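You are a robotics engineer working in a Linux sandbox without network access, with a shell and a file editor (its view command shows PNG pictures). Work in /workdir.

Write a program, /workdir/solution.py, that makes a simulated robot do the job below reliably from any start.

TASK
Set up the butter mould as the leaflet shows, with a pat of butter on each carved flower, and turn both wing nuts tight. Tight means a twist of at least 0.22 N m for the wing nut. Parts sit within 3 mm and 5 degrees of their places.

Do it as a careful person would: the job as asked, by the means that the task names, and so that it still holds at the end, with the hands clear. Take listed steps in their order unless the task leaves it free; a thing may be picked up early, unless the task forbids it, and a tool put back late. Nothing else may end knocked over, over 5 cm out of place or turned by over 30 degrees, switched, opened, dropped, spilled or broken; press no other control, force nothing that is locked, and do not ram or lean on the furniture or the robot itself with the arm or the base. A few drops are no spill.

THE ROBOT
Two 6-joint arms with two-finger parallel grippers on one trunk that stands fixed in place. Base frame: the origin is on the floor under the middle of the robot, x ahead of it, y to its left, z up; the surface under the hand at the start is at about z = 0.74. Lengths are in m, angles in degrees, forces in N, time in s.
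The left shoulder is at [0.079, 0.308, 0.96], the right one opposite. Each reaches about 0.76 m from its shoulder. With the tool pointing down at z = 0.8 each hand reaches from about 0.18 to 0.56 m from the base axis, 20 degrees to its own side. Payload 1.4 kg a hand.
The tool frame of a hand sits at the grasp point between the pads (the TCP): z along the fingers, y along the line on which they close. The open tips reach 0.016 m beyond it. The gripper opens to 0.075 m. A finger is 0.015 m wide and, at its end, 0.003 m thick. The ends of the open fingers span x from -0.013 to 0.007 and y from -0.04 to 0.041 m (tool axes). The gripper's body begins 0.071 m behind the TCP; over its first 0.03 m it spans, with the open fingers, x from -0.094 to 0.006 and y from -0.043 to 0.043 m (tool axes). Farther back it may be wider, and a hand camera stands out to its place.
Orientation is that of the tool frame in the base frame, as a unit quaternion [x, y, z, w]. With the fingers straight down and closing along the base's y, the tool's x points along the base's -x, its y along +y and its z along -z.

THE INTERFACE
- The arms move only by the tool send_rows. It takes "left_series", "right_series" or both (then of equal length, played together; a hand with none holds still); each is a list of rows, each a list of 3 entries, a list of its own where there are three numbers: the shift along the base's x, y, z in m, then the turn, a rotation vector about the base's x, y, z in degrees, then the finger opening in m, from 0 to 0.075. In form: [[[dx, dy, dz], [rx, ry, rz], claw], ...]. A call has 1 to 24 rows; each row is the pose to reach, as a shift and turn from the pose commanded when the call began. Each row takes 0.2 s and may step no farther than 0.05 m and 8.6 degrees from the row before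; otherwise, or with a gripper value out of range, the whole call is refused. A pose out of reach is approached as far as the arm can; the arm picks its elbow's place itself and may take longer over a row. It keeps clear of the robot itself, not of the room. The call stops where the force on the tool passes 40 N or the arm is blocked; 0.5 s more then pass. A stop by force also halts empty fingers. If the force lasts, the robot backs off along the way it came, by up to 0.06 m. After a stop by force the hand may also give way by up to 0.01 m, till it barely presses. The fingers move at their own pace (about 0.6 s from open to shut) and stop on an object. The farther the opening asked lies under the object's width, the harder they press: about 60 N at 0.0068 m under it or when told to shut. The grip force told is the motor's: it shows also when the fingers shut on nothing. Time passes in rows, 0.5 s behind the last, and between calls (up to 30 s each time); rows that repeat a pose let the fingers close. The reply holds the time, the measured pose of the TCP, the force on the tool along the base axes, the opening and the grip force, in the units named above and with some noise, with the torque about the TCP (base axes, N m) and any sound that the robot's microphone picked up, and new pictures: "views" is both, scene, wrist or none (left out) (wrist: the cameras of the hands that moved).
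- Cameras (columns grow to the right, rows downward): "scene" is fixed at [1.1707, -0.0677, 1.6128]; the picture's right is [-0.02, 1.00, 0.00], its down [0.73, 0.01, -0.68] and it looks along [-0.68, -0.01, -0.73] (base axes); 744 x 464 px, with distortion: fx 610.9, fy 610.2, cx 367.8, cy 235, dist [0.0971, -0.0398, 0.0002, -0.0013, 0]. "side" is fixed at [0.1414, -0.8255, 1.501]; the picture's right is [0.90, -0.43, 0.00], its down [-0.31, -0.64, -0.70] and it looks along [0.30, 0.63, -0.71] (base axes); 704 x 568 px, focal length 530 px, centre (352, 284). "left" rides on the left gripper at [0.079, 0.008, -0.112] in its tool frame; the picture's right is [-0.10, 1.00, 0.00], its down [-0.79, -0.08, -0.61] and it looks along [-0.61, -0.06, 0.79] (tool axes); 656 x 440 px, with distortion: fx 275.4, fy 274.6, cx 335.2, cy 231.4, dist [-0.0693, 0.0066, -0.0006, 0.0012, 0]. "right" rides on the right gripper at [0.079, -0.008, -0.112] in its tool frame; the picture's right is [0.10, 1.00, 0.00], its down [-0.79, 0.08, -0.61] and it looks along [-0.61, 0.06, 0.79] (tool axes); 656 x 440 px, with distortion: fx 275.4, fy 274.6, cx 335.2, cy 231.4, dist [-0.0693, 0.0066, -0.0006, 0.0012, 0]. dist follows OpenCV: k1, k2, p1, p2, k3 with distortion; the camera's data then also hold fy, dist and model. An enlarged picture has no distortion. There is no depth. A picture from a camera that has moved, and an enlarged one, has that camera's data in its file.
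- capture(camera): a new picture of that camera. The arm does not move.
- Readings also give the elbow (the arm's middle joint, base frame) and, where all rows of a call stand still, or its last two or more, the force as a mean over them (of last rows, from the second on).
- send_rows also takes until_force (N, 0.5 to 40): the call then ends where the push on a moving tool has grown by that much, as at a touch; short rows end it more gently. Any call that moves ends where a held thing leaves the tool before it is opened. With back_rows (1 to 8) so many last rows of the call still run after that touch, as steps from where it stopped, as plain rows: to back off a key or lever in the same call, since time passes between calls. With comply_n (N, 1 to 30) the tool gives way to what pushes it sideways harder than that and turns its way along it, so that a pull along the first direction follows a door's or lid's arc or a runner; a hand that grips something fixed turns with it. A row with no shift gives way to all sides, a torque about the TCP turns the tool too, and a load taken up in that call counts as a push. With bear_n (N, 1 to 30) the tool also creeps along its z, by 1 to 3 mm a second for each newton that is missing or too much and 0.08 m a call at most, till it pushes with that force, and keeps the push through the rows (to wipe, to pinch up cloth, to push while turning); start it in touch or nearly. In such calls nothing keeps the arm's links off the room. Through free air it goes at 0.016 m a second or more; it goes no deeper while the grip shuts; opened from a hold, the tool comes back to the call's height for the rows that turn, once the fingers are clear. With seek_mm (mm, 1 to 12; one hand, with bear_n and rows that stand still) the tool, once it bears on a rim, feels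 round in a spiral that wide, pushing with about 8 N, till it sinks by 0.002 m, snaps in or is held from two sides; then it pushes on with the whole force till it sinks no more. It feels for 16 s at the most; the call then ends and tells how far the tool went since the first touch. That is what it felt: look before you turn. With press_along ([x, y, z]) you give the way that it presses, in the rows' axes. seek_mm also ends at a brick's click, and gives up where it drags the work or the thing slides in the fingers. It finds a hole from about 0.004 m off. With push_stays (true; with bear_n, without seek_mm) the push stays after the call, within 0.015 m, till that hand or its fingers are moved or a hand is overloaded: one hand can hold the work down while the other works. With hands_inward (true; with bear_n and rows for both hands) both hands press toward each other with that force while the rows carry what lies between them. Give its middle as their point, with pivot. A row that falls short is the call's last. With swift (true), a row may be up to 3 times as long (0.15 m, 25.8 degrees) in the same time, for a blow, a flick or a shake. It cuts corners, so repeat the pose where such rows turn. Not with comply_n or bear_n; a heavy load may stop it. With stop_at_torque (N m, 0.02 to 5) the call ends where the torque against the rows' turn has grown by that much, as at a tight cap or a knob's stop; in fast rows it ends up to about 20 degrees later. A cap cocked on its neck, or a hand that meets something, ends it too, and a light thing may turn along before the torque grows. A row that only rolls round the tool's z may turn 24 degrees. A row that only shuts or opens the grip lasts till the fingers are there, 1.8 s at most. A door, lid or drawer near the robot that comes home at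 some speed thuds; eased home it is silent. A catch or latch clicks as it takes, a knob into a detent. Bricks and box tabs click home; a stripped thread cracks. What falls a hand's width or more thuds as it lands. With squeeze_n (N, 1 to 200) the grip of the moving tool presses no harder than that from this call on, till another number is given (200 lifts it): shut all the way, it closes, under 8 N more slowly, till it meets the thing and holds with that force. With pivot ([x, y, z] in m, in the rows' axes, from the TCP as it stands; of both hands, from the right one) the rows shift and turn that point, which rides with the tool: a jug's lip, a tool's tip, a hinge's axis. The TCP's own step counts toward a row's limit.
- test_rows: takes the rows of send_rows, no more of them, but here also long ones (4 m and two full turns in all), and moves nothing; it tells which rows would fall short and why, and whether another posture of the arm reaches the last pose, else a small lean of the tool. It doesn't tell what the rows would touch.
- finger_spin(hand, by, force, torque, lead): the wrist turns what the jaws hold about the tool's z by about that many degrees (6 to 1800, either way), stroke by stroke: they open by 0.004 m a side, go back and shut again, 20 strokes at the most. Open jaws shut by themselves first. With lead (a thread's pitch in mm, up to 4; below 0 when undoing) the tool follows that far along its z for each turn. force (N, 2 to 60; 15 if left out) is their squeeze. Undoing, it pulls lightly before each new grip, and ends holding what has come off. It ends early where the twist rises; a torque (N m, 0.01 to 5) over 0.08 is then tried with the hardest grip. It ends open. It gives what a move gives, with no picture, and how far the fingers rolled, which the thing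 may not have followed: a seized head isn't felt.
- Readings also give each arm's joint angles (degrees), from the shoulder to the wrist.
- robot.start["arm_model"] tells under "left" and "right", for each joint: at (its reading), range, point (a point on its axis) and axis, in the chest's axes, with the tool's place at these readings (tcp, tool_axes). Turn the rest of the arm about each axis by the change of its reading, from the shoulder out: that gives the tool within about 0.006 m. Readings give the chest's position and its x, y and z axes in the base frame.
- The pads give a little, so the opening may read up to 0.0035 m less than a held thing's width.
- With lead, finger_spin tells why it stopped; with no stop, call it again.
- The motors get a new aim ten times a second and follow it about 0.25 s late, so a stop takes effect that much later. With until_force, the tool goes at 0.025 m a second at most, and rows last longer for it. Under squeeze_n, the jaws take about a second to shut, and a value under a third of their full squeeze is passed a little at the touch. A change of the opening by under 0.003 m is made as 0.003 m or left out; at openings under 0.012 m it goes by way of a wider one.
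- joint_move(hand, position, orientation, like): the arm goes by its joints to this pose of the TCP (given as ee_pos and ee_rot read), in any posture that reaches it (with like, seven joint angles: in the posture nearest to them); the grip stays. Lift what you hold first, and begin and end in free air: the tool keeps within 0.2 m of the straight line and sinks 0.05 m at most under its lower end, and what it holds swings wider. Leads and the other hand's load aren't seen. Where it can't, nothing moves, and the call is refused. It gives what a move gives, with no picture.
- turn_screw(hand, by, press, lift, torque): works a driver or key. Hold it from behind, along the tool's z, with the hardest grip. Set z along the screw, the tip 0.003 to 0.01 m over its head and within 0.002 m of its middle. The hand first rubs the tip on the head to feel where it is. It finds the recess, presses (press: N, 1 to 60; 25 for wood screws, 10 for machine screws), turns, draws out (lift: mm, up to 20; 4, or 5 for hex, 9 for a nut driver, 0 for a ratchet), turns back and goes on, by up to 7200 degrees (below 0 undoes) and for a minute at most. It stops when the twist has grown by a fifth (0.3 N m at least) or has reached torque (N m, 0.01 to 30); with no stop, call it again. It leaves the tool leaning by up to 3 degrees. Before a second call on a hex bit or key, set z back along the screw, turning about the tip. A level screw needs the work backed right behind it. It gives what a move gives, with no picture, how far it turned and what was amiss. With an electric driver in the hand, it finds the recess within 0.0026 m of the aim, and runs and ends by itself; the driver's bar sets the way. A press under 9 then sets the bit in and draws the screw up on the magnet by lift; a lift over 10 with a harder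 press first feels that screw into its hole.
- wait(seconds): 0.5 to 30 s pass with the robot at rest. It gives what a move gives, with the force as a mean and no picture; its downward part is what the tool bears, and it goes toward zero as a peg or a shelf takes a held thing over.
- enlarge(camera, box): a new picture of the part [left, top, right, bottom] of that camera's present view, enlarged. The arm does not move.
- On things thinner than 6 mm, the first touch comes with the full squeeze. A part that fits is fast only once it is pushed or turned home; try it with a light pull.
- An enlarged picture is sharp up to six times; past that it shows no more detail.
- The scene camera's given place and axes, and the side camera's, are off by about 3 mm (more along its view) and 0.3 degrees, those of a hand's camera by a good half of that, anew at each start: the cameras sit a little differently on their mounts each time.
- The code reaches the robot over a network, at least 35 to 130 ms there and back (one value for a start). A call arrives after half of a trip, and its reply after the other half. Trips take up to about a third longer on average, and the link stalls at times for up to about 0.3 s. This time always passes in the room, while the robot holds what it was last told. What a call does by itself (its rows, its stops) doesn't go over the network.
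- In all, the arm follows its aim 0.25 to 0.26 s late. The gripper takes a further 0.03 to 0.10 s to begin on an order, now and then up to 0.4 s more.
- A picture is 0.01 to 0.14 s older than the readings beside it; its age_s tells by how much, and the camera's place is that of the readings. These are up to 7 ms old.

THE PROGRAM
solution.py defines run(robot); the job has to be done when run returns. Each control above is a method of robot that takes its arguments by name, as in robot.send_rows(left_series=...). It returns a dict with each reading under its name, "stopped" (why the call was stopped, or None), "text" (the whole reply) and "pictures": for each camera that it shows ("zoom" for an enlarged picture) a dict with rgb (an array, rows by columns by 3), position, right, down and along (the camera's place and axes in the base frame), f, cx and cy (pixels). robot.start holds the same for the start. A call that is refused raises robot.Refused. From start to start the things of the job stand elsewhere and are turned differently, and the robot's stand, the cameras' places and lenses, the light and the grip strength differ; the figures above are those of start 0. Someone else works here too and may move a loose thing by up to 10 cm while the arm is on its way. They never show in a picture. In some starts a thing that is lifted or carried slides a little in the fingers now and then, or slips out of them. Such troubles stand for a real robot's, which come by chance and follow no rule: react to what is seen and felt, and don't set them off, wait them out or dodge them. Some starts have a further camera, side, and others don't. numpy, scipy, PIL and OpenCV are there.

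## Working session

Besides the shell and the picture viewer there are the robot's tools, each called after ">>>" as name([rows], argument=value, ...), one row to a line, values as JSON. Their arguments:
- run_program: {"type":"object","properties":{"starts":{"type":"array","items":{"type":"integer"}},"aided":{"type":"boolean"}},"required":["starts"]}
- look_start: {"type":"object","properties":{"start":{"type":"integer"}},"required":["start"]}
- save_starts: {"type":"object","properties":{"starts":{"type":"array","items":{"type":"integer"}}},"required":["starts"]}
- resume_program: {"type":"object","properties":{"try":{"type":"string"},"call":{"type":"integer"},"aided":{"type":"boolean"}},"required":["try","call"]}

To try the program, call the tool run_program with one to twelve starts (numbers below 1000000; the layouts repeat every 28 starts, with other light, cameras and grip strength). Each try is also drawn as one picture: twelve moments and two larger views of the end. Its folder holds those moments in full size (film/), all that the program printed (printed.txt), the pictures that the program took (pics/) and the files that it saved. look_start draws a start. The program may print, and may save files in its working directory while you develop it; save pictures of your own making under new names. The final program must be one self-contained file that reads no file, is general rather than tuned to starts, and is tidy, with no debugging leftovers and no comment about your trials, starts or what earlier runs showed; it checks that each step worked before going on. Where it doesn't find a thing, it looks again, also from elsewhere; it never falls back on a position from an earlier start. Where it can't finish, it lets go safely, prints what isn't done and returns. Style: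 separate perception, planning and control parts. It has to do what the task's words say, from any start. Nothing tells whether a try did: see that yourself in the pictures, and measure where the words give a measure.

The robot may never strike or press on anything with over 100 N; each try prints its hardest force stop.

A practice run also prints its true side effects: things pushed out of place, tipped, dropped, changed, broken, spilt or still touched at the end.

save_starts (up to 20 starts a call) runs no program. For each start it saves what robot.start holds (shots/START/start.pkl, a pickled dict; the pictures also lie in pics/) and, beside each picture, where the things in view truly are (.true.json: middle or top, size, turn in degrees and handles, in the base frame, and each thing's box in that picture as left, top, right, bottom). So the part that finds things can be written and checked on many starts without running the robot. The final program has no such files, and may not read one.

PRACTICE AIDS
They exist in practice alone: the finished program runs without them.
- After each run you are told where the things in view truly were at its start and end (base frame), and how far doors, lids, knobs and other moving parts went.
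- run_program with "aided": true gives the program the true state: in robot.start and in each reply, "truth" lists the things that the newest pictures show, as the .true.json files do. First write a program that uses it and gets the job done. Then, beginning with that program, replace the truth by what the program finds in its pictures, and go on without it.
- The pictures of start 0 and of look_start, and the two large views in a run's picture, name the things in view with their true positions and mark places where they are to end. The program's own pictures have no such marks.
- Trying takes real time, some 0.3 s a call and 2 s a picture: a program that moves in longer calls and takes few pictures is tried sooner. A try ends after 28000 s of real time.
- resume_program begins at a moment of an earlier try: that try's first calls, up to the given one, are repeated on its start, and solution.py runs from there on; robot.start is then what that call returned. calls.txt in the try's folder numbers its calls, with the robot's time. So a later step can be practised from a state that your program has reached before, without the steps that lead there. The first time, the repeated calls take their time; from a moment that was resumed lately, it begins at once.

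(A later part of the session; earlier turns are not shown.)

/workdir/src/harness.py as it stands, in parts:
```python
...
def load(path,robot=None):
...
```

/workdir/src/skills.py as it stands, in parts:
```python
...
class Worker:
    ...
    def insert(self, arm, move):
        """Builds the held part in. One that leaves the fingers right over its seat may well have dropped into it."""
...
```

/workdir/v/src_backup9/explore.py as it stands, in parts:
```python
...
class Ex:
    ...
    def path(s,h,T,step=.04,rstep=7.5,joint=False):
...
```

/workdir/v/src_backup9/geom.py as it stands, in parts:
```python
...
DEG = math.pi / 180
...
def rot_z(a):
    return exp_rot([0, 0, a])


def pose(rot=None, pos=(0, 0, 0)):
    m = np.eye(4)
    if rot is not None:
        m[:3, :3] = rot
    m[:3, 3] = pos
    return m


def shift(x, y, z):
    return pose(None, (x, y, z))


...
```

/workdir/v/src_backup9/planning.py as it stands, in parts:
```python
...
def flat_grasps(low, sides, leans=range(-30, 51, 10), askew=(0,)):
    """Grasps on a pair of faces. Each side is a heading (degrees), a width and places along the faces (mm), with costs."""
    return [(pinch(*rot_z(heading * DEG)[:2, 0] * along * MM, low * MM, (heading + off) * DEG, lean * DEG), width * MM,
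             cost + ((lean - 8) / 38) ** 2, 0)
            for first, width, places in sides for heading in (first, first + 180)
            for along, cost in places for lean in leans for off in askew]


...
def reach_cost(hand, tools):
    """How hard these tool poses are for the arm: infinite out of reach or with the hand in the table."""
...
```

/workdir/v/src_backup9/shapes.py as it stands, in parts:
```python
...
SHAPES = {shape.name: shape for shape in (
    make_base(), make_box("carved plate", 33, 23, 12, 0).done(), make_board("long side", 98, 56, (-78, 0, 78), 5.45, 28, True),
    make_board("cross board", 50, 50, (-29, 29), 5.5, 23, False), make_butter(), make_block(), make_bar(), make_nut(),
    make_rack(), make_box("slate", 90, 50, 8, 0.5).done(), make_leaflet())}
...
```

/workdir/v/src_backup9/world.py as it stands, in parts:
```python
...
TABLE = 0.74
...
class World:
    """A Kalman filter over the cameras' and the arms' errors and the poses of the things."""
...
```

View /tmp/m.png

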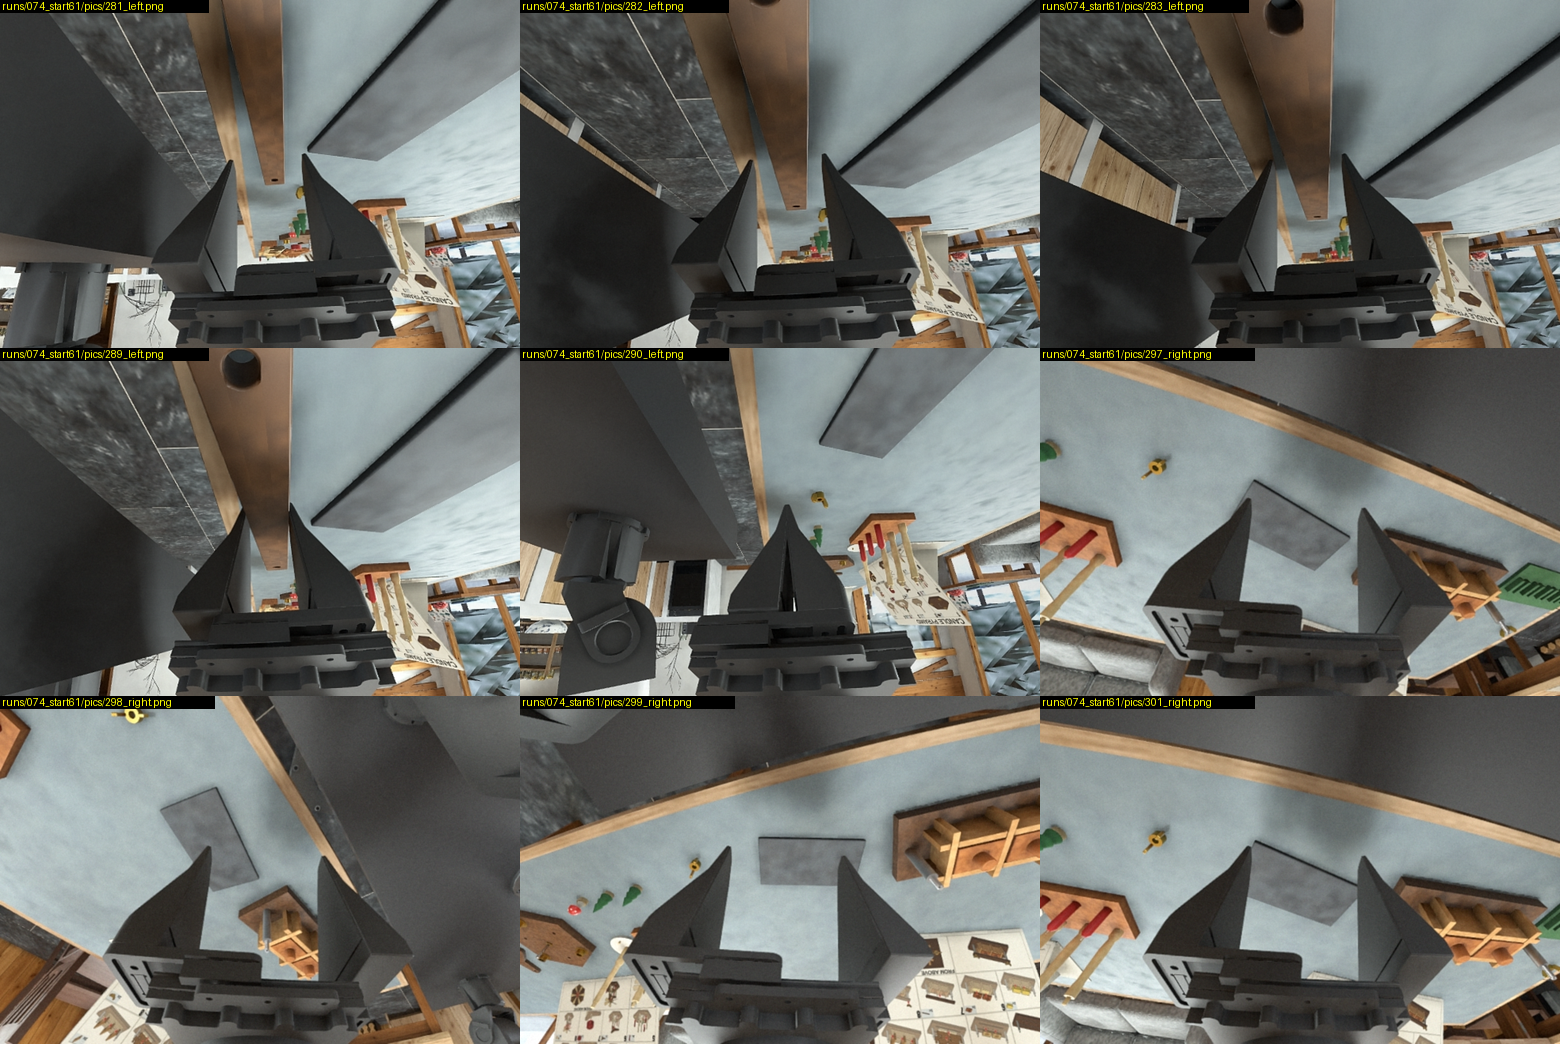

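```bash
cd /workdir && sed -n 1,104p src/planning.py
```

```text
from finding import *

# ---------------------------------------------------------------- planning

OPEN, POKING, STUD = 0.075, 0.013, 0.118
SMALL_PARTS = ("carved plate", "pressing block", "press bar", "wing nut")
WING_TIP = 16.4 * MM
STRAIN = 42 * MM  # Nearer than this to full stretch, the hand is far from where it is read.
NUT_RESTS = [(LYING, 1.0)] + [(pose(rot_x(a * DEG), UP * 9 * MM * math.sin(a * DEG)), a / 40) for a in (0, 12, 26)]
HOME = (0.25, 0.46, 0.98, 29, 0)
HIGH_LOOKOUTS = [(0.25, 0.21, 0.98, -18, 0), (0.42, 0.14, 1.03, -15, 18), (0.42, 0.44, 1.03, 10, 18), HOME]
LOW_LOOKOUTS = [(0.22, 0.3, 0.93, 0, -12), (0.27, 0.05, 0.93, -45, -8), (0.48, 0.02, 0.95, -30, 22), (0.52, 0.28, 0.95, 0, 22),
                (0.42, 0.52, 0.95, 35, 15)]
RAKE_HOLD, RAKE_SLOPE, DROOP = np.array([-115, 0, 7]) * MM, 38 * DEG, 30 * DEG
PAD = np.array([-1, 0, 9]) * MM
TIP = np.array([(6.5, 16.4), (-7.5, 16.4), (-13, 8), (-17, 3)]) * MM


def raised(m, height):
    return moved(m, UP * height)


def between(a, b, part):
    d, turn = pose_gap(a, b)
    return moved(a, d * part, turn * part)


def box_dots(xs, ys, zs, spacing):
    grid = np.stack(np.meshgrid(*(np.linspace(a, b, int((b - a) / spacing) + 2) for a, b in (xs, ys, zs))), -1).reshape(-1, 3)
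    return grid[((grid == grid.min(0)) | (grid == grid.max(0))).any(1)]


class HandCloud:
    """Points on the gripper and its camera, in the tool frame."""

    def __init__(self):
        back = np.insert(np.vstack([TIP / MM, FINGER_BACK[5:]]), 1, 0, axis=1)
        thick = np.interp(-back[:, 2], -FINGER_FRONT[:, 2], FINGER_FRONT[:, 1])
        lines = (back, back + np.outer(thick, [0, 1, 0]), FINGER_FRONT, FINGER_FRONT * [1, 0, 1])
        finger = np.vstack([dots(line, 4)[dots(line, 4)[:, 2] > -4] for line in lines] + [dots(line, 10) for line in lines])
        camera = apply(pose(rot_y(-37.6 * DEG), (79, 0, -112)), box_dots((-11, 11), (-20, 20), (-22, 0), 12))
        body = np.vstack([box_dots((-94, 7), (-50, 50), (-105, -58), 15), box_dots((-74, -14), (-30, 30), (-190, -105), 22),
                          camera, dots([(-14, 0, -120), (74, 0, -120)], 12)])
        self.points = np.vstack([finger * [1, -1, 1], finger, body]) * MM
        self.side = np.outer(np.repeat([-0.5, 0.5, 0], [len(finger), len(finger), len(body)]), [0, 1, 0])
        self.tip = self.points[:, 2] > -5 * MM
        self.body = body * MM
        self.hull = self.at(OPEN)[ConvexHull(self.at(OPEN)).vertices]

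    def at(self, opening):
        return self.points + self.side * np.asarray(opening)[..., None, None]


CLOUD = HandCloud()


def pinch(x, y, low, heading, lean):
    """The tool pose with the pads over (x, y) and the lowest point of the fingers at the height `low`."""
    rot = tool_rot(heading, lean)
    pad = rot @ PAD
    return pose(rot, (x - pad[0], y - pad[1], low + (TIP @ [math.sin(lean), math.cos(lean)]).max()))


class Grasps:
    """The ways to hold a kind of part: tool poses in its frame, widths, costs, and for a nut how it must rest.
    Only the `seating` ones serve to build it in. The fingers go into the notches of a board that lies flat in `notched`
    ones, and `rough` ones leave the part some way to shift."""

    def __init__(self, kind, seating, fetching=(), notched=(), rough=()):
        def spares_part(tool):
            body = apply(tool, CLOUD.body) - UP * SHAPES[kind].size[2] / 2
            return (np.abs(body) - SHAPES[kind].size / 2).max(1).min() > 6 * MM

        rows = [(*row, group) for group, rows in enumerate((seating, fetching, notched, rough)) for row in rows
                if spares_part(row[0])]
        self.tools, self.widths, self.costs, self.rests, group = (np.array(column) for column in zip(*rows))
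        self.kind, self.rough, self.seating = kind, group == 3, np.where(group == 0, 0, np.inf)
        self.openings = np.minimum(self.widths + np.array([17, 17, 6, 30])[group] * MM, OPEN)
        lean = -(LYING @ self.tools)[:, 2, 0]
        self.if_rolled = ((self.rests == 1) & ~self.rough) * (6 * (lean > 0.4) + 16 * np.clip(-0.25 - lean, 0, None))

    def costs_at(self, places, handled=True):
        """A lying nut that has been handled rolls onto a wing, whose tip a leaning hand would miss."""
        suited = (self.rests == rest_of(self.kind, places)[:, None]) | (self.kind != "wing nut")
        return np.where(suited, self.costs + handled * self.if_rolled, np.inf)


def flat_grasps(low, sides, leans=range(-30, 51, 10), askew=(0,)):
    """Grasps on a pair of faces. Each side is a heading (degrees), a width and places along the faces (mm), with costs."""
    return [(pinch(*rot_z(heading * DEG)[:2, 0] * along * MM, low * MM, (heading + off) * DEG, lean * DEG), width * MM,
             cost + ((lean - 8) / 38) ** 2, 0)
            for first, width, places in sides for heading in (first, first + 180)
            for along, cost in places for lean in leans for off in askew]


def knob_grasps(low, leans):
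    return flat_grasps(low, [(heading, 20.4, [(0, 0.2 * (heading % 90 > 0))]) for heading in range(0, 180, 15)], leans)


def nut_grasps():
    """By the boss when it stands, else by the tips of the wings, or roughly along its axis when it lies."""
    def by_boss(*leans):
        return [(pinch(0, 0, 2.5 * MM, heading * DEG, lean * DEG), 18 * MM, abs(lean) / 60, 0)
                for heading in (0, 180) for lean in leans]
```

```bash
cd /workdir && sed -n 158,491p src/planning.py
```

```text
class Relief:
    """How high everything stands on each cell, grown sideways by 2, 6 and 16 mm."""

    def __init__(self, floor, bodies):
        self.floor, self.heights = floor, np.maximum(Floor.heights_of(bodies), floor.heights)
        self.grown = np.stack([cv2.dilate(self.heights, cv2.getStructuringElement(cv2.MORPH_ELLIPSE, (k, k)))
                               for k in (3, 7, 17)])

    def above(self, pts, level):
        return pts[..., 2] - self.grown[(level, *Floor.cells(pts))]

    def crowding(self, tools, openings):
        """Cost of having the hand at these poses: infinite where it would touch, raised where it comes close."""
        pts = CLOUD.at(openings) @ tools[:, :3, :3].transpose(0, 2, 1) + tools[:, None, :3, 3]
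        level, margin = np.where(CLOUD.tip, 0, 1), np.where(CLOUD.tip, -0.5 * MM, 3 * MM)
        touches = (self.above(pts, level) < margin).any(1)
        return np.where(touches, np.inf, 0.6 * (self.above(pts, level + 1) < margin).any(1))

    def room(self, reserved=()):
        """Each cell's distance from the nearest one on which nothing may be put."""
        free = (self.floor.usable & (self.heights < TABLE + 3 * MM)).astype(np.uint8)
        for pts in reserved:
            Floor.paint(free, pts, 0)
        return cv2.distanceTransform(free, cv2.DIST_L2, 5) * Floor.CELL


def squeeze_cost(value, least, easy):
    return np.where(value < least, np.inf, 2 * np.clip((easy - value) / (easy - least), 0, None) ** 2)


def reach_cost(hand, tools):
    """How hard these tool poses are for the arm: infinite out of reach or with the hand in the table."""
    q, spare = hand.kin.solve(tools)
    q = q - hand.error[Hand.OFFSET]
    room = np.minimum(q - hand.kin.low, hand.kin.high - q)[..., [0, 1, 3, 4, 5]].min(-1)
    room = np.minimum(room, hand.kin.high[2] - q[..., 2] - 15 * DEG)
    lowest = (tools[..., 2, :3] @ CLOUD.hull.T).min(-1) + tools[..., 2, 3]
    strain = (spare < STRAIN) * (11 - 4 * spare / STRAIN)
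    cost = squeeze_cost(spare, -5 * MM, 70 * MM) + strain + squeeze_cost(room, 4 * DEG, 22 * DEG)
    return np.where(lowest > TABLE - 1 * MM, cost, np.inf)


def footprint(shape, where, margin=0.0):
    half = shape.size[:2] / 2 + margin
    return apply(where, box_dots((-half[0], half[0]), (-half[1], half[1]), (0, 0), 0.012))


def mirrored(hand, x, y, z, heading, lean):
    """A tool pose that is given for the left hand, on this hand's side."""
    side = np.sign(hand.kin.foot[1])
    return pose(tool_rot(side * heading * DEG, lean * DEG), (x, side * y, z))


class Move:
    """One pick and place. `tool` is the grasp in the part's frame; `goal` is None for a place on the table."""

    def __init__(self, cost, thing, hand, grasp, place, goal):
        self.cost, self.thing, self.hand, self.place, self.goal, self.tries = cost, thing, hand, place, goal, 0
        self.tool, self.width, self.opening, self.rough = grasp
        self.rakes, self.droop = None, 0

    def spare(self):
        """How far short of full stretch the arm is at the grasp."""
        return self.hand.kin.solve(self.thing.pose @ self.tool)[1]


class Planner:
    REGRASP = 2.5

    def __init__(self, world):
        self.world, self.floor = world, Floor()
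        self.hands = list(world.hands.values())
        self.reserved = []

    def relief(self, *without):
        return Relief(self.floor, [t for t in self.world.things if t not in without and not t.holder])

    def spots(self, thing, relief):
        """Resting poses on free table, and their costs."""
        room = relief.room(self.reserved)
        grid = np.mgrid[0.2:0.6:0.02, -0.6:0.6:0.02].reshape(2, -1).T
        space = room[Floor.cells(grid)] - min(norm(thing.shape.size[:2]) / 2, 0.045)
        chosen = []
        for hand in self.hands:
            cost = squeeze_cost(space, 0.012, 0.06) + ((np.linalg.norm(grid - hand.kin.foot[:2], axis=1) - 0.33) / 0.2) ** 2
            for _ in range(14):
                best = np.argmin(cost)
                if cost[best] < np.inf:
                    chosen.append((grid[best], squeeze_cost(space[best], 0.012, 0.06)))
                    cost[np.linalg.norm(grid - grid[best], axis=1) < 0.045] = np.inf
        nut, upset = thing.kind == "wing nut", rest_of(thing.kind, thing.pose) > 0
        rests = NUT_RESTS if nut else [(rest, 0) for rest in RESTS[thing.kind][:None if upset else 1]]
        found = [(pose(rot_z(yaw * DEG), (*at, TABLE)) @ rest, cost + extra + norm(at - thing.pose[:2, 3]))
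                 for at, cost in chosen for yaw in range(0, 360, 20) for rest, extra in rests]
        found = [row for row in found if nut or room[Floor.cells(apply(row[0], thing.shape.rim))].min() > 0.015]
        return np.array([p for p, _ in found]).reshape(-1, 4, 4), np.array([c for _, c in found])

    def route(self, thing, goals, extra=0, aside=False, later=None, without=None, as_rake=False):
        """The first move of the cheapest way to a goal, by way of the table if need be or if `aside`. `extra` is a cost
        for each hand and goal; `later` is the relief from which the part would be fetched if it is not yet its turn."""
        grasps, relief = GRASPS[thing.kind], self.relief(thing, without)
        stopover = self.REGRASP * (3 if thing.kind in ("long side", "cross board", "butter pat") else 1)

        def reach(places, lift):
            tools = places[:, None] @ grasps.tools
            return np.array([np.maximum(reach_cost(hand, tools), reach_cost(hand, tools + shift(0, 0, lift) - np.eye(4)))
                             for hand in self.hands])

        def crowding(among, place, openings=grasps.openings):
            return among.crowding(place @ grasps.tools, openings)

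        start = raised(stance(thing), 2 * MM) if is_perched(thing.kind, thing.pose) else at_rest(thing.kind, thing.pose)
        start = max(start, thing.pose, key=lambda m: m[2, 3]) if thing.kind != "wing nut" else start
        places, count = np.array(goals), len(goals)
        here = reach(start[None], 0.03) + grasps.costs_at(start[None], thing.handled)
        for hand, tool in thing.tried_grasps:
            here[self.hands.index(hand), 0] += 1.5 * np.exp(-np.abs(grasps.tools - tool)[:, :3, :3].max((1, 2)) / 0.2)
        now, then = (here + crowding(among, start) for among in (relief, later or relief))
        putting = reach(places, 0.04) + (np.where(np.abs(grasps.tools[:, 0, 3]) > 0.1, 0, np.inf) if as_rake else grasps.seating)
        putting += 0 if later else [crowding(relief, p, grasps.widths + 6 * MM) for p in places]
        putting += np.asarray(extra)[..., None]
        picking, rests = np.full_like(putting, np.inf), places
        if aside or (then + putting).min() > stopover:
            spots, spot_costs = self.spots(thing, relief)
            places, rests = np.vstack([places, spots]), np.array([*places, *(at_rest(thing.kind, m) for m in spots)])
            putting = np.hstack([putting, reach(spots, 0.03)])
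            picking = np.hstack([picking, reach(rests[count:], 0.03) + grasps.costs_at(rests[count:])
                                 + spot_costs[:, None] + stopover])
        checked, final = set(range(count)), np.arange(len(places)) < count
        here = np.where(final[:, None], np.inf if aside else then, now)
        while True:
            onward = [np.where(final, 0.0, np.inf)]
            for _ in range(3):
                held = (putting + onward[-1][:, None]).min(1, keepdims=True)
                onward.append(np.where(final, 0.0, (picking + held).min((0, 2))))
            total = here + putting + onward[3][:, None]
            if total.min() == np.inf:
                return None
            h, p, g = np.unravel_index(np.argmin(total), total.shape)
            second = np.argmin((picking[:, p:p + 1] + putting).min((0, 2)) + onward[2])
            if p < count or {p, second} <= checked:
                grasp = grasps.tools[g], grasps.widths[g], grasps.openings[g], grasps.rough[g]
                return Move(total.min(), thing, self.hands[h], grasp, places[p], p if p < count else None)
            for spot in {p, second} - checked:
                putting[:, spot] += crowding(relief, places[spot])
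                picking[:, spot] += np.maximum(*(crowding(among, rests[spot]) for among in (relief, later or relief)))
                checked.add(spot)

    def aside(self, hand):
        """The move that puts what the hand holds on the table, as it is held."""
        thing, relief = hand.load, self.relief()
        spots, costs = self.spots(thing, relief)
        tools = spots @ inv(thing.grip)
        costs = costs + np.minimum(reach_cost(hand, tools), 50)
        few = np.argsort(costs)[:60]
        best = few[np.argmin(costs[few] + np.minimum(relief.crowding(tools[few], np.full(len(few), OPEN)), 20))]
        grasp = inv(thing.grip), hand.width + 2 * MM, min(hand.width + 19 * MM, OPEN), False
        return Move(costs[best], thing, hand, grasp, spots[best], None)

    def shoves(self, thing, headings, lengths):
        """Pushes over free table that make a part easier to fetch. Each is a heading, the shifts on the way, the cost
        of the place where it ends, and the cost of a grasp there."""
        def hardship(push):
            place, grasps = moved(at_rest(thing.kind, thing.pose), push), GRASPS[thing.kind]
            costs = grasps.costs_at(place[None])[0] + relief.crowding(place @ grasps.tools, grasps.openings)
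            return min((costs + reach_cost(hand, place @ grasps.tools)).min() for hand in self.hands)

        relief, outline = self.relief(thing), apply(thing.pose, thing.shape.rim)
        room, lasting, as_it_lies = relief.room(), relief.room(self.reserved), hardship(np.zeros(3))
        for heading, length in itertools.product(headings, lengths):
            way = np.linspace(0, length, 9)[:, None, None] * rot_z(heading)[:, 0]
            gaps = np.minimum(room[Floor.cells(outline + way)], 0.012)
            if gaps.min() >= gaps[0].min() - 2 * MM and (gaps == 0).mean(1).max() <= (gaps[0] == 0).mean() + 0.05:
                after = hardship(way[-1, 0])
                if after <= as_it_lies - 1:
                    yield heading, way, squeeze_cost(lasting[Floor.cells(outline + way[-1])].min(), 0.012, 0.05), after

    def rakes(self, thing, bar):
        """Poses from which the bar would droop down behind a far part, each with its pull; best first."""
        relief, outline, found = self.relief(thing), apply(thing.pose, thing.shape.rim), []
        inward = math.atan2(*min((hand.kin.foot - thing.centre for hand in self.hands), key=norm)[1::-1])
        level = outline[:, 2].max() - 9 * MM
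        for heading, way, cost, after in self.shoves(thing, inward + np.arange(-40, 41, 10) * DEG, (0.07, 0.1, 0.13)):
            ahead = -rot_z(heading)[:, 0]
            behind = ((outline - thing.centre) @ ahead + (outline[:, 2] - level) / math.tan(RAKE_SLOPE)).max() + 0.012
            tip = thing.centre + ahead * behind
            place = pose(rot_z(heading + math.pi) @ rot_y(RAKE_SLOPE), (*tip[:2], level)) @ shift(-bar.shape.size[0] / 2, 0, 0)
            cost += ((heading - inward) / (30 * DEG)) ** 2 + (wrap(heading - yaw_of(thing.pose), math.pi / 2) / 0.4) ** 2
            cost += ((0.12 - norm(way[-1])) / 0.05) ** 2 + min(after, 12)
            if cost < np.inf and relief.above(apply(place, bar.shape.rim) + way, 1).min() > 0:
                found.append((cost, place @ about(RAKE_HOLD, rot_y(-DROOP)), way[-1, 0]))
        return [row[1:] for row in sorted(found, key=lambda row: row[0])]

    def nudge(self, thing):
        """The hand, tool pose and push with which the fingertips free a part that is hard to grasp, or None."""
        around, all_things, outline = self.relief(thing), self.relief(), apply(thing.pose, thing.shape.rim)
        turns = np.mgrid[-180:180:30, -20:41:20].reshape(2, -1).T * DEG
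        upright = np.array([pinch(0, 0, outline[:, 2].min() + 2 * MM, *turn) for turn in turns])
        openings, best = np.full(len(turns), POKING), (np.inf, None)
        for heading, way, cost, after in self.shoves(thing, np.arange(0, 360, 20) * DEG, (0.03, 0.05, 0.08)):
            ahead = rot_z(heading)[:, 0]
            behind = thing.centre + ahead * (((outline - thing.centre) @ ahead).min() - 0.018)
            tools = upright + shift(*behind[:2], 0) - np.eye(4)
            costs = min(cost, 4) + after + 30 * norm(way[-1]) + all_things.crowding(tools, openings) + turns[:, 1] ** 2
            for part in (0.3, 0.6, 1):
                ends = tools + shift(*(way[-1, 0] + ahead * 0.01) * part) - np.eye(4)
                costs += around.crowding(ends, openings) / 3 + np.cos(turns[:, 0] - heading) ** 2 / -3
            for hand in self.hands:
                total = costs + np.maximum(reach_cost(hand, tools), reach_cost(hand, ends))
                best = min(best, (total.min(), (hand, tools[total.argmin()], way[-1, 0])), key=lambda row: row[0])
        return best[1]

    def free_hands(self):
        return [hand for hand in self.hands if not hand.load]

    def vantages(self, point):
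        """Hands and tool poses that look down on the point, from a few sides."""
        relief = self.relief()
        for distance, swerve in ((0.17, 0), (0.22, 35), (0.22, -35), (0.13, 0)):
            options = []
            for hand in self.free_hands():
                heading = math.atan2(*(point - hand.kin.foot)[1::-1]) + swerve * DEG
                for lean in np.array([-10, 0, 15, 30, 45]) * DEG:
                    rot = tool_rot(heading, lean)
                    tool = pose(rot, [*point[:2], TABLE] - rot[:, 2] * distance + rot[:, 0] * 0.025)
                    cost = reach_cost(hand, tool) + relief.crowding(raised(tool, -0.03)[None], np.array([OPEN]))[0]
                    options.append((cost + abs(lean) + norm((point - hand.kin.foot)[:2]), hand, tool))
            cost, hand, tool = min(options, key=lambda row: row[0])
            if cost < np.inf:
                yield hand, tool

    def lookouts(self, rows):
        """Hands and tool poses for these views of the table, as far as there is room for them."""
        relief = self.relief()
        for hand in self.free_hands():
            for tool in (mirrored(hand, *row) for row in rows):
                if relief.crowding(raised(tool, -0.03)[None], np.array([OPEN]))[0] < np.inf:
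                    yield hand, tool

    def path(self, hand, goal, opening):
        """Tool poses that lead to the goal: up, over what is in the way, and down."""
        relief, start = self.relief(), hand.tool
        cloud = np.vstack([CLOUD.at(max(opening, hand.width))[::2]]
                          + [apply(t.grip, t.shape.rim) for t in self.world.things if t.holder is hand])
        best = (-np.inf, None)
        for tuck in (0.0, 0.12):
            for level in TABLE + np.array([0.025, 0.05, 0.08, 0.11, 0.14, 0.18]):
                ends = [raised(m, max(0.0, level - apply(m, cloud)[:, 2].min())) for m in (start, goal)]
                a, b = (hand.joints_for(m) for m in ends)
                middle = hand.true_tool((a + b) / 2)
                inward = unit((hand.kin.foot - middle[:3, 3]) * [1, 1, 0]) * tuck
                middle = moved(middle, inward + UP * max(0.0, level - apply(middle, cloud)[:, 2].min()))
                c = hand.joints_for(middle)
                steps = [np.linspace(p, q, int(np.abs(q - p).max() / (3 * DEG)) + 2) for p, q in ((a, c), (c, b))]
                gap = min(relief.above(apply(hand.true_tool(q), cloud), 2).min() for q in np.vstack(steps))
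                if gap > best[0] + 2 * MM:
                    best = (gap, [ends[0], middle, ends[1]])
                if gap > 0.018:
                    return best[1]
        return best[1]

    def loose(self):
        return [t for t in self.world.things if (t.kind in SMALL_PARTS or t.tried_grasps) and not t.base]

    def lying_on(self, base, where):
        """The loose parts that would be in the way of the base at this pose."""
        def gap(thing):
            pts = apply(inv(where) @ thing.pose, thing.shape.rim)
            return (np.abs(pts[:, :2]) - base.shape.size[:2] / 2).max(1).min()

        return [t for t in self.loose() if gap(t) < 0.025]

    def fallen_on(self, base):
        return [t for t in self.lying_on(base, base.pose) if is_perched(t.kind, t.pose)]

    def site(self, base, stuck=()):
        """Where the base is best worked on. Loose parts can be moved out of its way, but for the stuck ones."""
        room = self.relief(base, *(t for t in self.loose() if t not in stuck)).room()
        outline = footprint(base.shape, np.eye(4))
        best = (np.inf, base.pose)
        for yaw in np.arange(30, 151, 10) * DEG:
            for x, y in np.mgrid[0.29:0.5:0.015, -0.18:0.21:0.015].reshape(2, -1).T:
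                cost = ((x - 0.35) / 0.055) ** 2 + ((y - 0.01) / 0.07) ** 2 + ((yaw - math.pi / 2) / 0.4) ** 2
                if cost < best[0]:
                    where = pose(rot_z(yaw_of(base.pose) + wrap(yaw - yaw_of(base.pose), math.pi)), (x, y, TABLE))
                    cost += squeeze_cost(room[Floor.cells(apply(where, outline))].min(), 0.012, 0.05)
                    cost += sum({"wing nut": 0.1, "press bar": 1.5}.get(t.kind, 0.7) for t in self.lying_on(base, where))
                    best = min(best, (cost, where), key=lambda row: row[0])
        return best[1]

    def carry_base(self, base, site):
        """For each hand its tool poses on a stud at both ends of the base's way, and how high the base must be lifted."""
        relief = self.relief(base)
        turns = [(heading * DEG, lean * DEG) for lean in range(0, 51, 16) for heading in range(-180, 180, 15)]
        upright = np.array([pinch(0, 0, 0.062, *turn) for turn in turns])
        headings, leans = np.array(turns).T
        options = []
        for where in (site, site @ pose(rot_z(math.pi))):
            turn = wrap(yaw_of(where) - yaw_of(base.pose))
            twist = wrap(headings - headings[:, None] - turn) ** 2 + np.where(leans == leans[:, None], 0, np.inf)
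            for ways in ((-1, 1), (1, -1)):
                holds = []
                for hand, way in zip(self.hands, ways):
                    ends = [upright + shift(*apply(m, [way * STUD, 0, 0])) - np.eye(4) for m in (base.pose, where)]
                    costs = [reach_cost(hand, e) + relief.crowding(e, np.full(len(e), 0.045))
                             + wrap(headings - math.atan2(*(e[0, :3, 3] - hand.kin.foot)[1::-1])) ** 2 for e in ends]
                    both = costs[0][:, None] + costs[1] + twist + (leans - 0.4) ** 2
                    holds.append([(both[i].min(), (ends[0][i], ends[1][both[i].argmin()])) for i in both.min(1).argsort()[:16]])
                options += [(turn ** 2 + a + b, dict(zip(self.hands, tools)), where)
                            for (a, b), tools in (zip(*pair) for pair in itertools.product(*holds))]
        best = (np.inf, None)
        for cost, tools, where in sorted(options, key=lambda row: row[0]):
            if cost < best[0]:
                gap = min(self.apart({hand: between(*ends, part) for hand, ends in tools.items()}) for part in (0, 0.5, 1))
                best = min(best, (cost + squeeze_cost(gap, 0.05, 0.1), tools, where), key=lambda row: row[0])
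        if best[1] is None:
            return None
        swept = np.vstack([footprint(base.shape, between(base.pose, best[2], part)) for part in np.linspace(0, 1, 20)])
        highest = relief.grown[(1, *Floor.cells(swept))].max() - TABLE
        return best[1], best[2], highest + 0.015 if highest > 2 * MM else 0.0

    def apart(self, tools):
        """The gap between the two arms with their tools at these poses."""
        clouds = []
        for hand, tool in tools.items():
            joints = hand.kin.frames(hand.joints_for(tool))[0]
            links = dots(joints[1:4], 0.03)
            clouds.append((np.vstack([apply(tool, CLOUD.at(OPEN)[::4]), links]), len(links)))
        (a, a_links), (b, b_links) = clouds
        gaps = np.linalg.norm(a[:, None] - b, axis=2)
        gaps[-a_links:] -= 0.072
        gaps[:-a_links, -b_links:] -= 0.072
        gaps[-a_links:, -b_links:] -= 0.025
        return gaps.min()
```

```bash
cd /workdir && cat t_plan.py | head -40; cat > /tmp/t.py <<'E'
import sys,pickle,json; sys.path.insert(0,'/workdir/src')
from harness import *
import glob
st=pickle.load(open('/workdir/shots/5/start.pkl','rb')); w=World(st)
P=pose(rot_z(-83*DEG),(.237,-.256,TABLE))
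for h in w.hands.values():
  for al in (-115,-80,-50,-25,0,25,50,80,115):
    G=flat_grasps(2,[(0,28,[(al,0)])],range(-30,51,10)); T=np.array([g[0] for g in G])
    c=np.maximum(reach_cost(h,P@T),reach_cost(h,shift(0,0,.03)@P@T)); print(h.name,al,np.round(c,1))
print(SHAPES['press bar'].size)
E
python /tmp/t.py; python - <<'E'
import json,glob
for s in range(20):
    f=glob.glob(f'/workdir/shots/{s}/pics/*scene*.true.json') or glob.glob(f'/workdir/shots/{s}/*scene*.true.json')
    if f:
        d=json.load(open(f[0])); d=d if isinstance(d,list) else d.get('things',d)
        print(s,[(t['centre'][:2],t['yaw']) for t in d if t['name']=='press bar'])
E
```

```text
import sys; sys.path.insert(0,'/workdir/src')
from harness import *
from lay import truth
class Fake:
    def __init__(s,w,P): s.world,s.planner,s.base=w,P,w.of_kind('base')[0]
    def note(s,*a): pass
    def call_on(s,h): pass
    def settle_in(s,*a): return False
    def pick(s,a,m): pass
    def nudge(s,t,h,tool,push): print("NUDGE",t.kind[:2],end=" "); t.pose=moved(t.pose,push)
    def deliver(s,m):
        t=m.thing
        if m.rakes:
            u,pull=m.rakes; u.shoves+=1; print('RAKE',u.kind[:2],m.hand.name[0],'c%.1f picklean %d along %d spare %.0f/%.0f pull'%(m.cost,lean_of(t.pose@m.tool),abs(m.tool[0,3])/MM,m.spare()/MM,m.hand.kin.solve(m.place@m.tool)[1]/MM),f1(pull[:2],MM),end=' '); u.pose=moved(u.pose,pull*.85); return
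        if not m.goal: print('~%s%s%s%s(%d,%.1f)'%(t.kind[:2],m.hand.name[0],'_'*int(rest_of(t.kind,m.place)),'!'*int(m.rough),lean_of(stance(t)@m.tool),reach_cost(m.hand,stance(t)@m.tool)),end=' '); t.pose=at_rest(t.kind,m.place); t.handled=True; return
        seat,local=m.goal; t.pose=s.base.pose@local; t.base=s.base; seat.thing=t; seat.done=True
        print('%s%s%d:%.1f'%(t.kind[:2],m.hand.name[0].upper(),lean_of(m.place@m.tool),m.cost),end=' ') if m.cost>.6 else print('.',end='')
    def move_base(s,site):
        t0=time.time(); cb=s.planner.carry_base(s.base,site); print('BASE',f1(site[:2,3],MM),round(yaw_of(site)/DEG),cb and (round(float(cb[2]),3),'gap %.0f'%(1000*min(s.planner.apart({h:between(*e,p) for h,e in cb[0].items()}) for p in(0,.25,.5,.75,1))),'%.0fs'%(time.time()-t0)),end=' '); s.base.pose=cb[1] if cb else site
for a in sys.argv[1:]:
    if a[0]=='w': w,fl=pickle.load(open(f'v/{a}.pkl','rb')); [setattr(t,'lost',False) for t in w.things]
    else: s=int(a); st=pickle.load(open(f'shots/{s}/start.pkl','rb')); w=World(st); fl=add_truth(w,truth(s))
    t0=time.time(); P=Planner(w); P.floor=fl
    job=Job(Fake(w,P)); print(a,end=' ')
    try:
        for k in range(40):
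            if not job.advance(): break
        else: print('LOOP',end=' ')
    except Stuck as e: print('FAIL',e,end=' ')
    print('%.0fs'%(time.time()-t0),flush=True)
    from t_map2 import plan_map; plan_map(w,P,'/tmp/m%s.png'%a)
left -115 [ inf  inf  inf 10.2  0.   0.   0.   0.   0.   inf  inf  inf  inf  inf  inf  inf  inf  inf]
left -80 [inf inf inf inf 9.1 0.  0.  0.  0.  inf inf inf inf inf inf inf inf inf]
left -50 [ inf  inf  inf  inf 13.5  7.4  0.   0.   0.   inf  inf  inf  inf  inf  inf  inf  inf  inf]
left -25 [ inf  inf  inf  inf  inf 10.4  0.   0.   0.   inf  inf  inf  inf  inf  inf  inf  inf  inf]
left 0 [inf inf inf inf inf inf 8.1 0.  0.  inf inf inf inf inf inf inf inf inf]
left 25 [ inf  inf  inf  inf  inf  inf 11.2  0.1  0.   inf  inf  inf  inf  inf  inf  inf  inf  inf]
left 50 [inf inf inf inf inf inf inf  9.  0. inf inf inf inf inf inf inf inf inf]
left 80 [ inf  inf  inf  inf  inf  inf  inf 13.   8.1  inf  inf  inf  inf  inf  inf  inf  inf  inf]
left 115 [ inf  inf  inf  inf  inf  inf  inf  inf 12.6  inf  inf  inf  inf  inf  inf  inf  inf  inf]
right -115 [inf inf 1.9 inf inf inf inf inf inf 1.8 inf inf 1.8 inf inf inf inf inf]
right -80 [2.  inf inf 1.6 inf inf inf inf inf 1.1 1.7 inf inf 1.6 inf inf inf inf]
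right -50 [1.4 2.  inf 2.  1.4 inf inf inf inf 0.5 1.2 1.8 inf 1.9 1.4 inf inf inf]
right -25 [0.9 1.5 inf inf 1.7 1.5 inf inf inf 0.2 0.7 1.3 1.9 inf 1.8 1.2 inf inf]
right 0 [0.4 1.1 1.7 inf 2.  1.5 inf inf inf 0.  0.3 0.9 1.5 2.  inf 1.7 1.7 inf]
right 25 [0.1 0.6 1.2 1.8 inf 1.9 1.3 inf inf 0.  0.  0.5 1.1 1.8 inf inf 1.5 inf]
right 50 [0.  0.2 0.8 1.5 1.9 inf 1.8 1.3 inf 0.  0.  0.1 0.7 1.4 inf inf inf 1.4]
right 80 [0.  0.  0.3 0.9 1.6 inf inf 1.8 1.7 0.  0.  0.  0.3 0.9 1.7 inf inf inf]
right 115 [0.  0.  0.  0.4 1.1 1.8 inf inf 1.9 0.  0.  0.  0.  0.4 1.1 inf inf inf]
[0.3 0.  0. ]
0 [([0.286, -0.421], -93.0)]
1 [([0.298, -0.175], -84.0)]
2 [([0.291, -0.144], -77.0)]
3 [([0.259, -0.282], -98.0)]
4 [([0.363, -0.244], -23.0)]
5 [([0.237, -0.256], -83.0)]
6 [([0.513, -0.318], 91.0)]
7 [([0.348, -0.269], 88.0)]
8 [([0.287, -0.305], -91.0)]
9 [([0.284, -0.156], -85.0)]
10 [([0.281, -0.263], -93.0)]
11 [([0.32, -0.24], -90.0)]
12 [([0.223, -0.317], -85.0)]
13 [([0.408, -0.339], -79.0)]
14 [([0.283, -0.395], -92.0)]
15 [([0.295, -0.221], -88.0)]
16 [([0.288, -0.326], -85.0)]
17 [([0.351, -0.32], 87.0)]
18 [([0.351, -0.214], 95.0)]
19 [([0.449, -0.379], -168.0)]
```

```bash
cd /workdir && ls sv; python t_plan.py 5 12 2>&1 | tail -3; grep -n "class Floor" -A48 src/finding.py src/world.py | cut -d- -f3- | head -60; grep -n "def floor" -A50 src/finding.py | cut -d- -f2-
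```

```text
039_start0.pkl
039_start5.pkl
061_start13.pkl
061_start18.pkl
062_start29.pkl
062_start30.pkl
062_start40.pkl
062_start43.pkl
063_start19.pkl
063_start34.pkl
063_start36.pkl
063_start4.pkl
064_start31.pkl
064_start35.pkl
064_start37.pkl
064_start38.pkl
5 ~wir(40,0.0) ~wil_(-9,0.0) ~wil(-9,0.0) BASE [350.0 45.0] 90 (0.0, 'gap 99', '0s') ...........prL29:1.5 ..3s
12 ~prr(-19,0.1) ~wir(-9,0.0) ~wil(-29,0.0) BASE [425.0 15.0] 70 (0.0, 'gap 105', '0s') .~car(40,0.0) .loL-9:0.7 .....buR40:2.5 .prL40:0.8 ..wiL0:0.6 4s
src/finding.py:60:class Floor:
    """The table seen from above, in cells: where a part may be put down, and how high unknown things stand."""

    CELL, CORNER, SIZE = 2 * MM, np.array([-0.1, -0.9]), (550, 900)

    def __init__(self):
        self.usable = np.zeros(self.SIZE, bool)
        self.heights = self.heights_of([BEAM])

    @classmethod
    def cells(cls, pts):
        at = np.rint((np.asarray(pts)[..., :2] - cls.CORNER) / cls.CELL).astype(int)
        return np.clip(at[..., 0], 0, cls.SIZE[0] - 1), np.clip(at[..., 1], 0, cls.SIZE[1] - 1)

    @classmethod
    def heights_of(cls, bodies):
        heights = np.full(cls.SIZE, TABLE, np.float32)
        for pts in sorted((apply(b.pose, c) for b in bodies for _, c in b.shape.solids), key=lambda c: c[:, 2].max()):
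            cls.paint(heights, pts, max(pts[:, 2].max(), TABLE))
        return heights

    def shun(self, point):
        i, j = self.cells(point)
        self.usable[max(i - 8, 0):i + 8, max(j - 8, 0):j + 8] = False

    @classmethod
    def paint(cls, image, pts, value):
        if len(pts):
            cv2.fillConvexPoly(image, cv2.convexHull(np.column_stack(cls.cells(pts)[::-1]).astype(np.int32)), float(value))


def disc(radius):
    return cv2.getStructuringElement(cv2.MORPH_ELLIPSE, (2 * round(radius) + 1,) * 2)


def table_grid(low, high, cell):
    return np.mgrid[low[0]:high[0]:cell, low[1]:high[1]:cell].transpose(1, 2, 0)


class Picture:
    """A view read for its colours. `covers` are the parts of the robot that may be in it."""

    def __init__(self, view, covers):
        self.view, self.covers, self.tones = view, covers, {}
        logs = np.log(view.smooth + 8) @ np.float32([[1, -0.5, 1 / 3], [0, 1, 1 / 3], [-1, -0.5, 1 / 3]])
        samples = logs[1::3, 1::3]
        self.table = view.on_level(np.mgrid[1:view.height:3, 1:view.width:3][::-1].transpose(1, 2, 0), TABLE)
        self.covered = hidden(view.pose[:3, 3], self.table, covers, 2 * MM).reshape(samples.shape[:2])
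        useful = (np.abs(self.table[:, :2] - [0.5, 0]) < [0.3, 0.6]).all(1) & ~self.covered.ravel()
360:    def floor(self):
        """Maps the bare mat round the job's own things, and carves out of the rest how high it may stand. Small
        things, which one picture may miss, are taken to be wherever several doubt the mat."""
        floor, things = Floor(), self.world.things
        grid = table_grid(Floor.CORNER, Floor.CORNER + (np.array(Floor.SIZE) - 0.5) * Floor.CELL, Floor.CELL)
        mats = [cv2.erode(p.likeness(["mat"]) * p.open_pixels([]), None) for p in self.pictures]
        bare = np.max([p.lay_out(mat, grid, 0) for p, mat in zip(self.pictures, mats)], axis=0) > 0.6
        other = seen = 0
        for p in self.pictures:
            shown = p.open_pixels(things)
            other, seen = other + p.lay_out((1 - p.likeness(["mat", "slate"])) * shown, grid, 0), seen + p.lay_out(shown, grid, 0)
        known = np.zeros(Floor.SIZE, np.uint8)
        for t in things:
            Floor.paint(known, apply(t.pose, t.shape.corners), 1)
        known = cv2.dilate(known, disc(5))
        count, labels = cv2.connectedComponents(cv2.morphologyEx(np.uint8(bare), cv2.MORPH_OPEN, disc(3)))
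        mat = np.uint8(np.isin(labels, labels[(cv2.dilate(known, disc(3)) > 0) & (labels > 0)]))
        table = np.zeros(Floor.SIZE, np.uint8)
        Floor.paint(table, grid[mat > 0], 1)
        standing = cv2.morphologyEx(np.uint8(~bare & (other > 1.5)) & table & (1 - known), cv2.MORPH_OPEN, disc(4)) > 0
        afar = cv2.erode(table, disc(14)) & (cv2.distanceTransform(1 - known, cv2.DIST_L2, 5) * Floor.CELL > 0.04)
        small = cv2.dilate(cv2.morphologyEx(afar & (other > np.maximum(0.5, 0.4 * seen)), cv2.MORPH_OPEN, disc(2)), disc(4)) > 0
        own = np.abs(grid[..., 1] - np.clip(grid[..., 1], grid[known > 0][:, 1].min(), grid[known > 0][:, 1].max())) < 0.09
        floor.usable = (cv2.morphologyEx(mat | known, cv2.MORPH_CLOSE, disc(8)) & table > 0) & own & ~standing & ~small
        floor.heights[small] = np.maximum(floor.heights[small], TABLE + 0.06)
        for height in np.arange(0.01, 0.3, 0.015):
            floor.heights[standing] = np.maximum(floor.heights[standing], TABLE + height)
            cells = grid[standing]
            cells = np.resize(cells, (len(cells) // 500 + 1, 500, 2))
            clear = np.max([p.lay_out(mat, cells, height) for p, mat in zip(self.pictures, mats)], axis=0) > 0.6
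            standing[standing] = ~clear.ravel()[:standing.sum()]
        return floor
```

```bash
cd /workdir && for d in runs/039_* runs/059_* runs/06[1-46]_*; do [ -f $d/log.txt ] || continue; echo "$d: $(grep -c '=== move' $d/log.txt) moves"; awk '/=== move/{m=$5" "$6} /TROUBLE/{print "     ",m,":",$0}' $d/log.txt | cut -c1-130 | head -8; done
```

```text
runs/039_start0: 24 moves
      press bar : [299] TROUBLE stopped in row 5 (right hand): the held thing left the tool; the commanded pose is now the measure
      press bar : [322] TROUBLE the press bar does not sit right
      press bar : [338] TROUBLE the press bar does not sit right
runs/039_start11: 18 moves
      wing nut : [400] TROUBLE the wing nut does not come tight
      wing nut : [493] TROUBLE the wing nut does not come tight
      wing nut : [513] TROUBLE stopped in row 1 (left hand): the held thing left the tool; the commanded pose is now the measured 
      wing nut : [549] TROUBLE stopped in row 1 (left hand): the held thing left the tool; the commanded pose is now the measured 
      wing nut : [617] TROUBLE stopped in row 1 (left hand): the held thing left the tool; the commanded pose is now the measured 
runs/039_start17: 18 moves
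runs/039_start5: 41 moves
      wing nut : [36] TROUBLE stopped in row 4 (left hand): the held thing left the tool; the commanded pose is now the measured o
      wing nut : [43] TROUBLE stopped in row 1 (left hand): the held thing left the tool; the commanded pose is now the measured o
      wing nut : [53] TROUBLE the grip on the wing nut failed
      wing nut : [57] TROUBLE the wing nut is not where it should be
      wing nut : [74] TROUBLE stopped in row 1 (left hand): the held thing left the tool; the commanded pose is now the measured o
      wing nut : [84] TROUBLE stopped in row 1 (left hand): the held thing left the tool; the commanded pose is now the measured o
      wing nut : [88] TROUBLE the wing nut is not where it should be
      wing nut : [105] TROUBLE the grip on the wing nut failed
runs/059_start13: 8 moves
      wing nut : [50] TROUBLE the part has left the fingers
      wing nut : [58] TROUBLE the part has left the fingers
runs/059_start15: 8 moves
      carved plate : [103] TROUBLE the carved plate is not where it should be
      long side : [140] TROUBLE the part has left the fingers
runs/059_start18: 21 moves
      press bar : [346] TROUBLE the base is not where it should be
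runs/059_start4: 29 moves
      wing nut : [22] TROUBLE the wing nut is not where it should be
      wing nut : [29] TROUBLE the wing nut is not where it should be
      wing nut : [36] TROUBLE the wing nut is not where it should be
      wing nut : [43] TROUBLE the wing nut is not where it should be
      wing nut : [51] TROUBLE the wing nut is not where it should be
      wing nut : [58] TROUBLE the wing nut is not where it should be
      wing nut : [65] TROUBLE the wing nut is not where it should be
      wing nut : [73] TROUBLE the wing nut is not where it should be
runs/061_start13: 23 moves
      wing nut : [49] TROUBLE stopped in row 4 (left hand): the held thing left the tool; the commanded pose is now the measured o
      wing nut : [72] TROUBLE the grip on the wing nut failed
runs/061_start18: 22 moves
      wing nut : [84] TROUBLE the part has left the fingers
      carved plate : [106] TROUBLE the carved plate is not where it should be
runs/061_start19: 20 moves
      wing nut : [54] TROUBLE stopped in row 6 (left hand): the held thing left the tool; the commanded pose is now the measured o
      long side : [108] TROUBLE the long side is not where it should be
      long side : [115] TROUBLE the long side is not where it should be
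      long side : [122] TROUBLE the long side is not where it should be
      long side : [132] TROUBLE the part has left the fingers
      long side : [162] TROUBLE the long side is not where it should be
runs/061_start4: 21 moves
      wing nut : [33] TROUBLE the wing nut is not where it should be
      wing nut : [60] TROUBLE a pose is out of reach
      wing nut : [66] TROUBLE stopped in row 19 (left hand): the arm was blocked (arm near the other arm); the commanded pose is n
      wing nut : [70] TROUBLE stopped in row 18 (left hand): the arm was blocked (arm near the other arm); the commanded pose is n
      pressing block : [277] TROUBLE the pressing block does not go in
runs/062_start29: 18 moves
runs/062_start30: 18 moves
runs/062_start40: 17 moves
runs/062_start43: 19 moves
runs/063_start19: 19 moves
runs/063_start34: 21 moves
      wing nut : [29] TROUBLE the part has left the fingers
runs/063_start36: 19 moves
runs/063_start4: 13 moves
      butter pat : [195] TROUBLE the part has left the fingers
runs/064_start31: 17 moves
      butter pat : [171] TROUBLE stopped in row 1 (right hand): the held thing left the tool; the commanded pose is now the measur
      butter pat : [192] TROUBLE stopped in row 1 (right hand): the held thing left the tool; the commanded pose is now the measur
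runs/064_start35: 33 moves
      press bar : [15] TROUBLE the press bar is not where it should be
      press bar : [28] TROUBLE the press bar does not get down to the table
      butter pat : [245] TROUBLE stopped in row 1 (right hand): the held thing left the tool; the commanded pose is now the measur
      butter pat : [254] TROUBLE stopped in row 1 (right hand): the held thing left the tool; the commanded pose is now the measur
      butter pat : [291] TROUBLE the part has left the fingers
      butter pat : [300] TROUBLE the part has left the fingers
      butter pat : [310] TROUBLE stopped in row 1 (right hand): the held thing left the tool; the commanded pose is now the measur
      butter pat : [372] TROUBLE the part has left the fingers
runs/064_start37: 6 moves
      wing nut : [19] TROUBLE stopped in row 13 (left hand): the held thing left the tool; the commanded pose is now the measured 
      wing nut : [33] TROUBLE the wing nut is not where it should be
runs/064_start38: 45 moves
      butter pat : [203] TROUBLE the part has left the fingers
      butter pat : [236] TROUBLE the part has left the fingers
      butter pat : [244] TROUBLE the butter pat is not where it should be
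      butter pat : [252] TROUBLE the butter pat is not where it should be
      butter pat : [267] TROUBLE the part has left the fingers
      butter pat : [276] TROUBLE the butter pat is not where it should be
      butter pat : [285] TROUBLE the butter pat is not where it should be
      butter pat : [296] TROUBLE the butter pat is not where it should be
runs/066_start42: 20 moves
      long side : [121] TROUBLE the part has left the fingers
      butter pat : [206] TROUBLE stopped in row 2 (right hand): the held thing left the tool; the commanded pose is now the measur
      butter pat : [229] TROUBLE the butter pat is not where it should be
runs/066_start63: 21 moves
      butter pat : [214] TROUBLE stopped in row 2 (right hand): the held thing left the tool; the commanded pose is now the measur
runs/066_start65: 19 moves
      wing nut : [43] TROUBLE the part has left the fingers
      butter pat : [206] TROUBLE stopped in row 14 (right hand): the held thing left the tool; the commanded pose is now the measu
      butter pat : [216] TROUBLE stopped in row 3 (right hand): the held thing left the tool; the commanded pose is now the measur
      butter pat : [225] TROUBLE stopped in row 2 (right hand): the held thing left the tool; the commanded pose is now the measur
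runs/066_start66: 22 moves
      wing nut : [14] TROUBLE the wing nut is not where it should be
      butter pat : [211] TROUBLE stopped in row 2 (right hand): the held thing left the tool; the commanded pose is now the measur
      butter pat : [243] TROUBLE the grip on the butter pat failed
```

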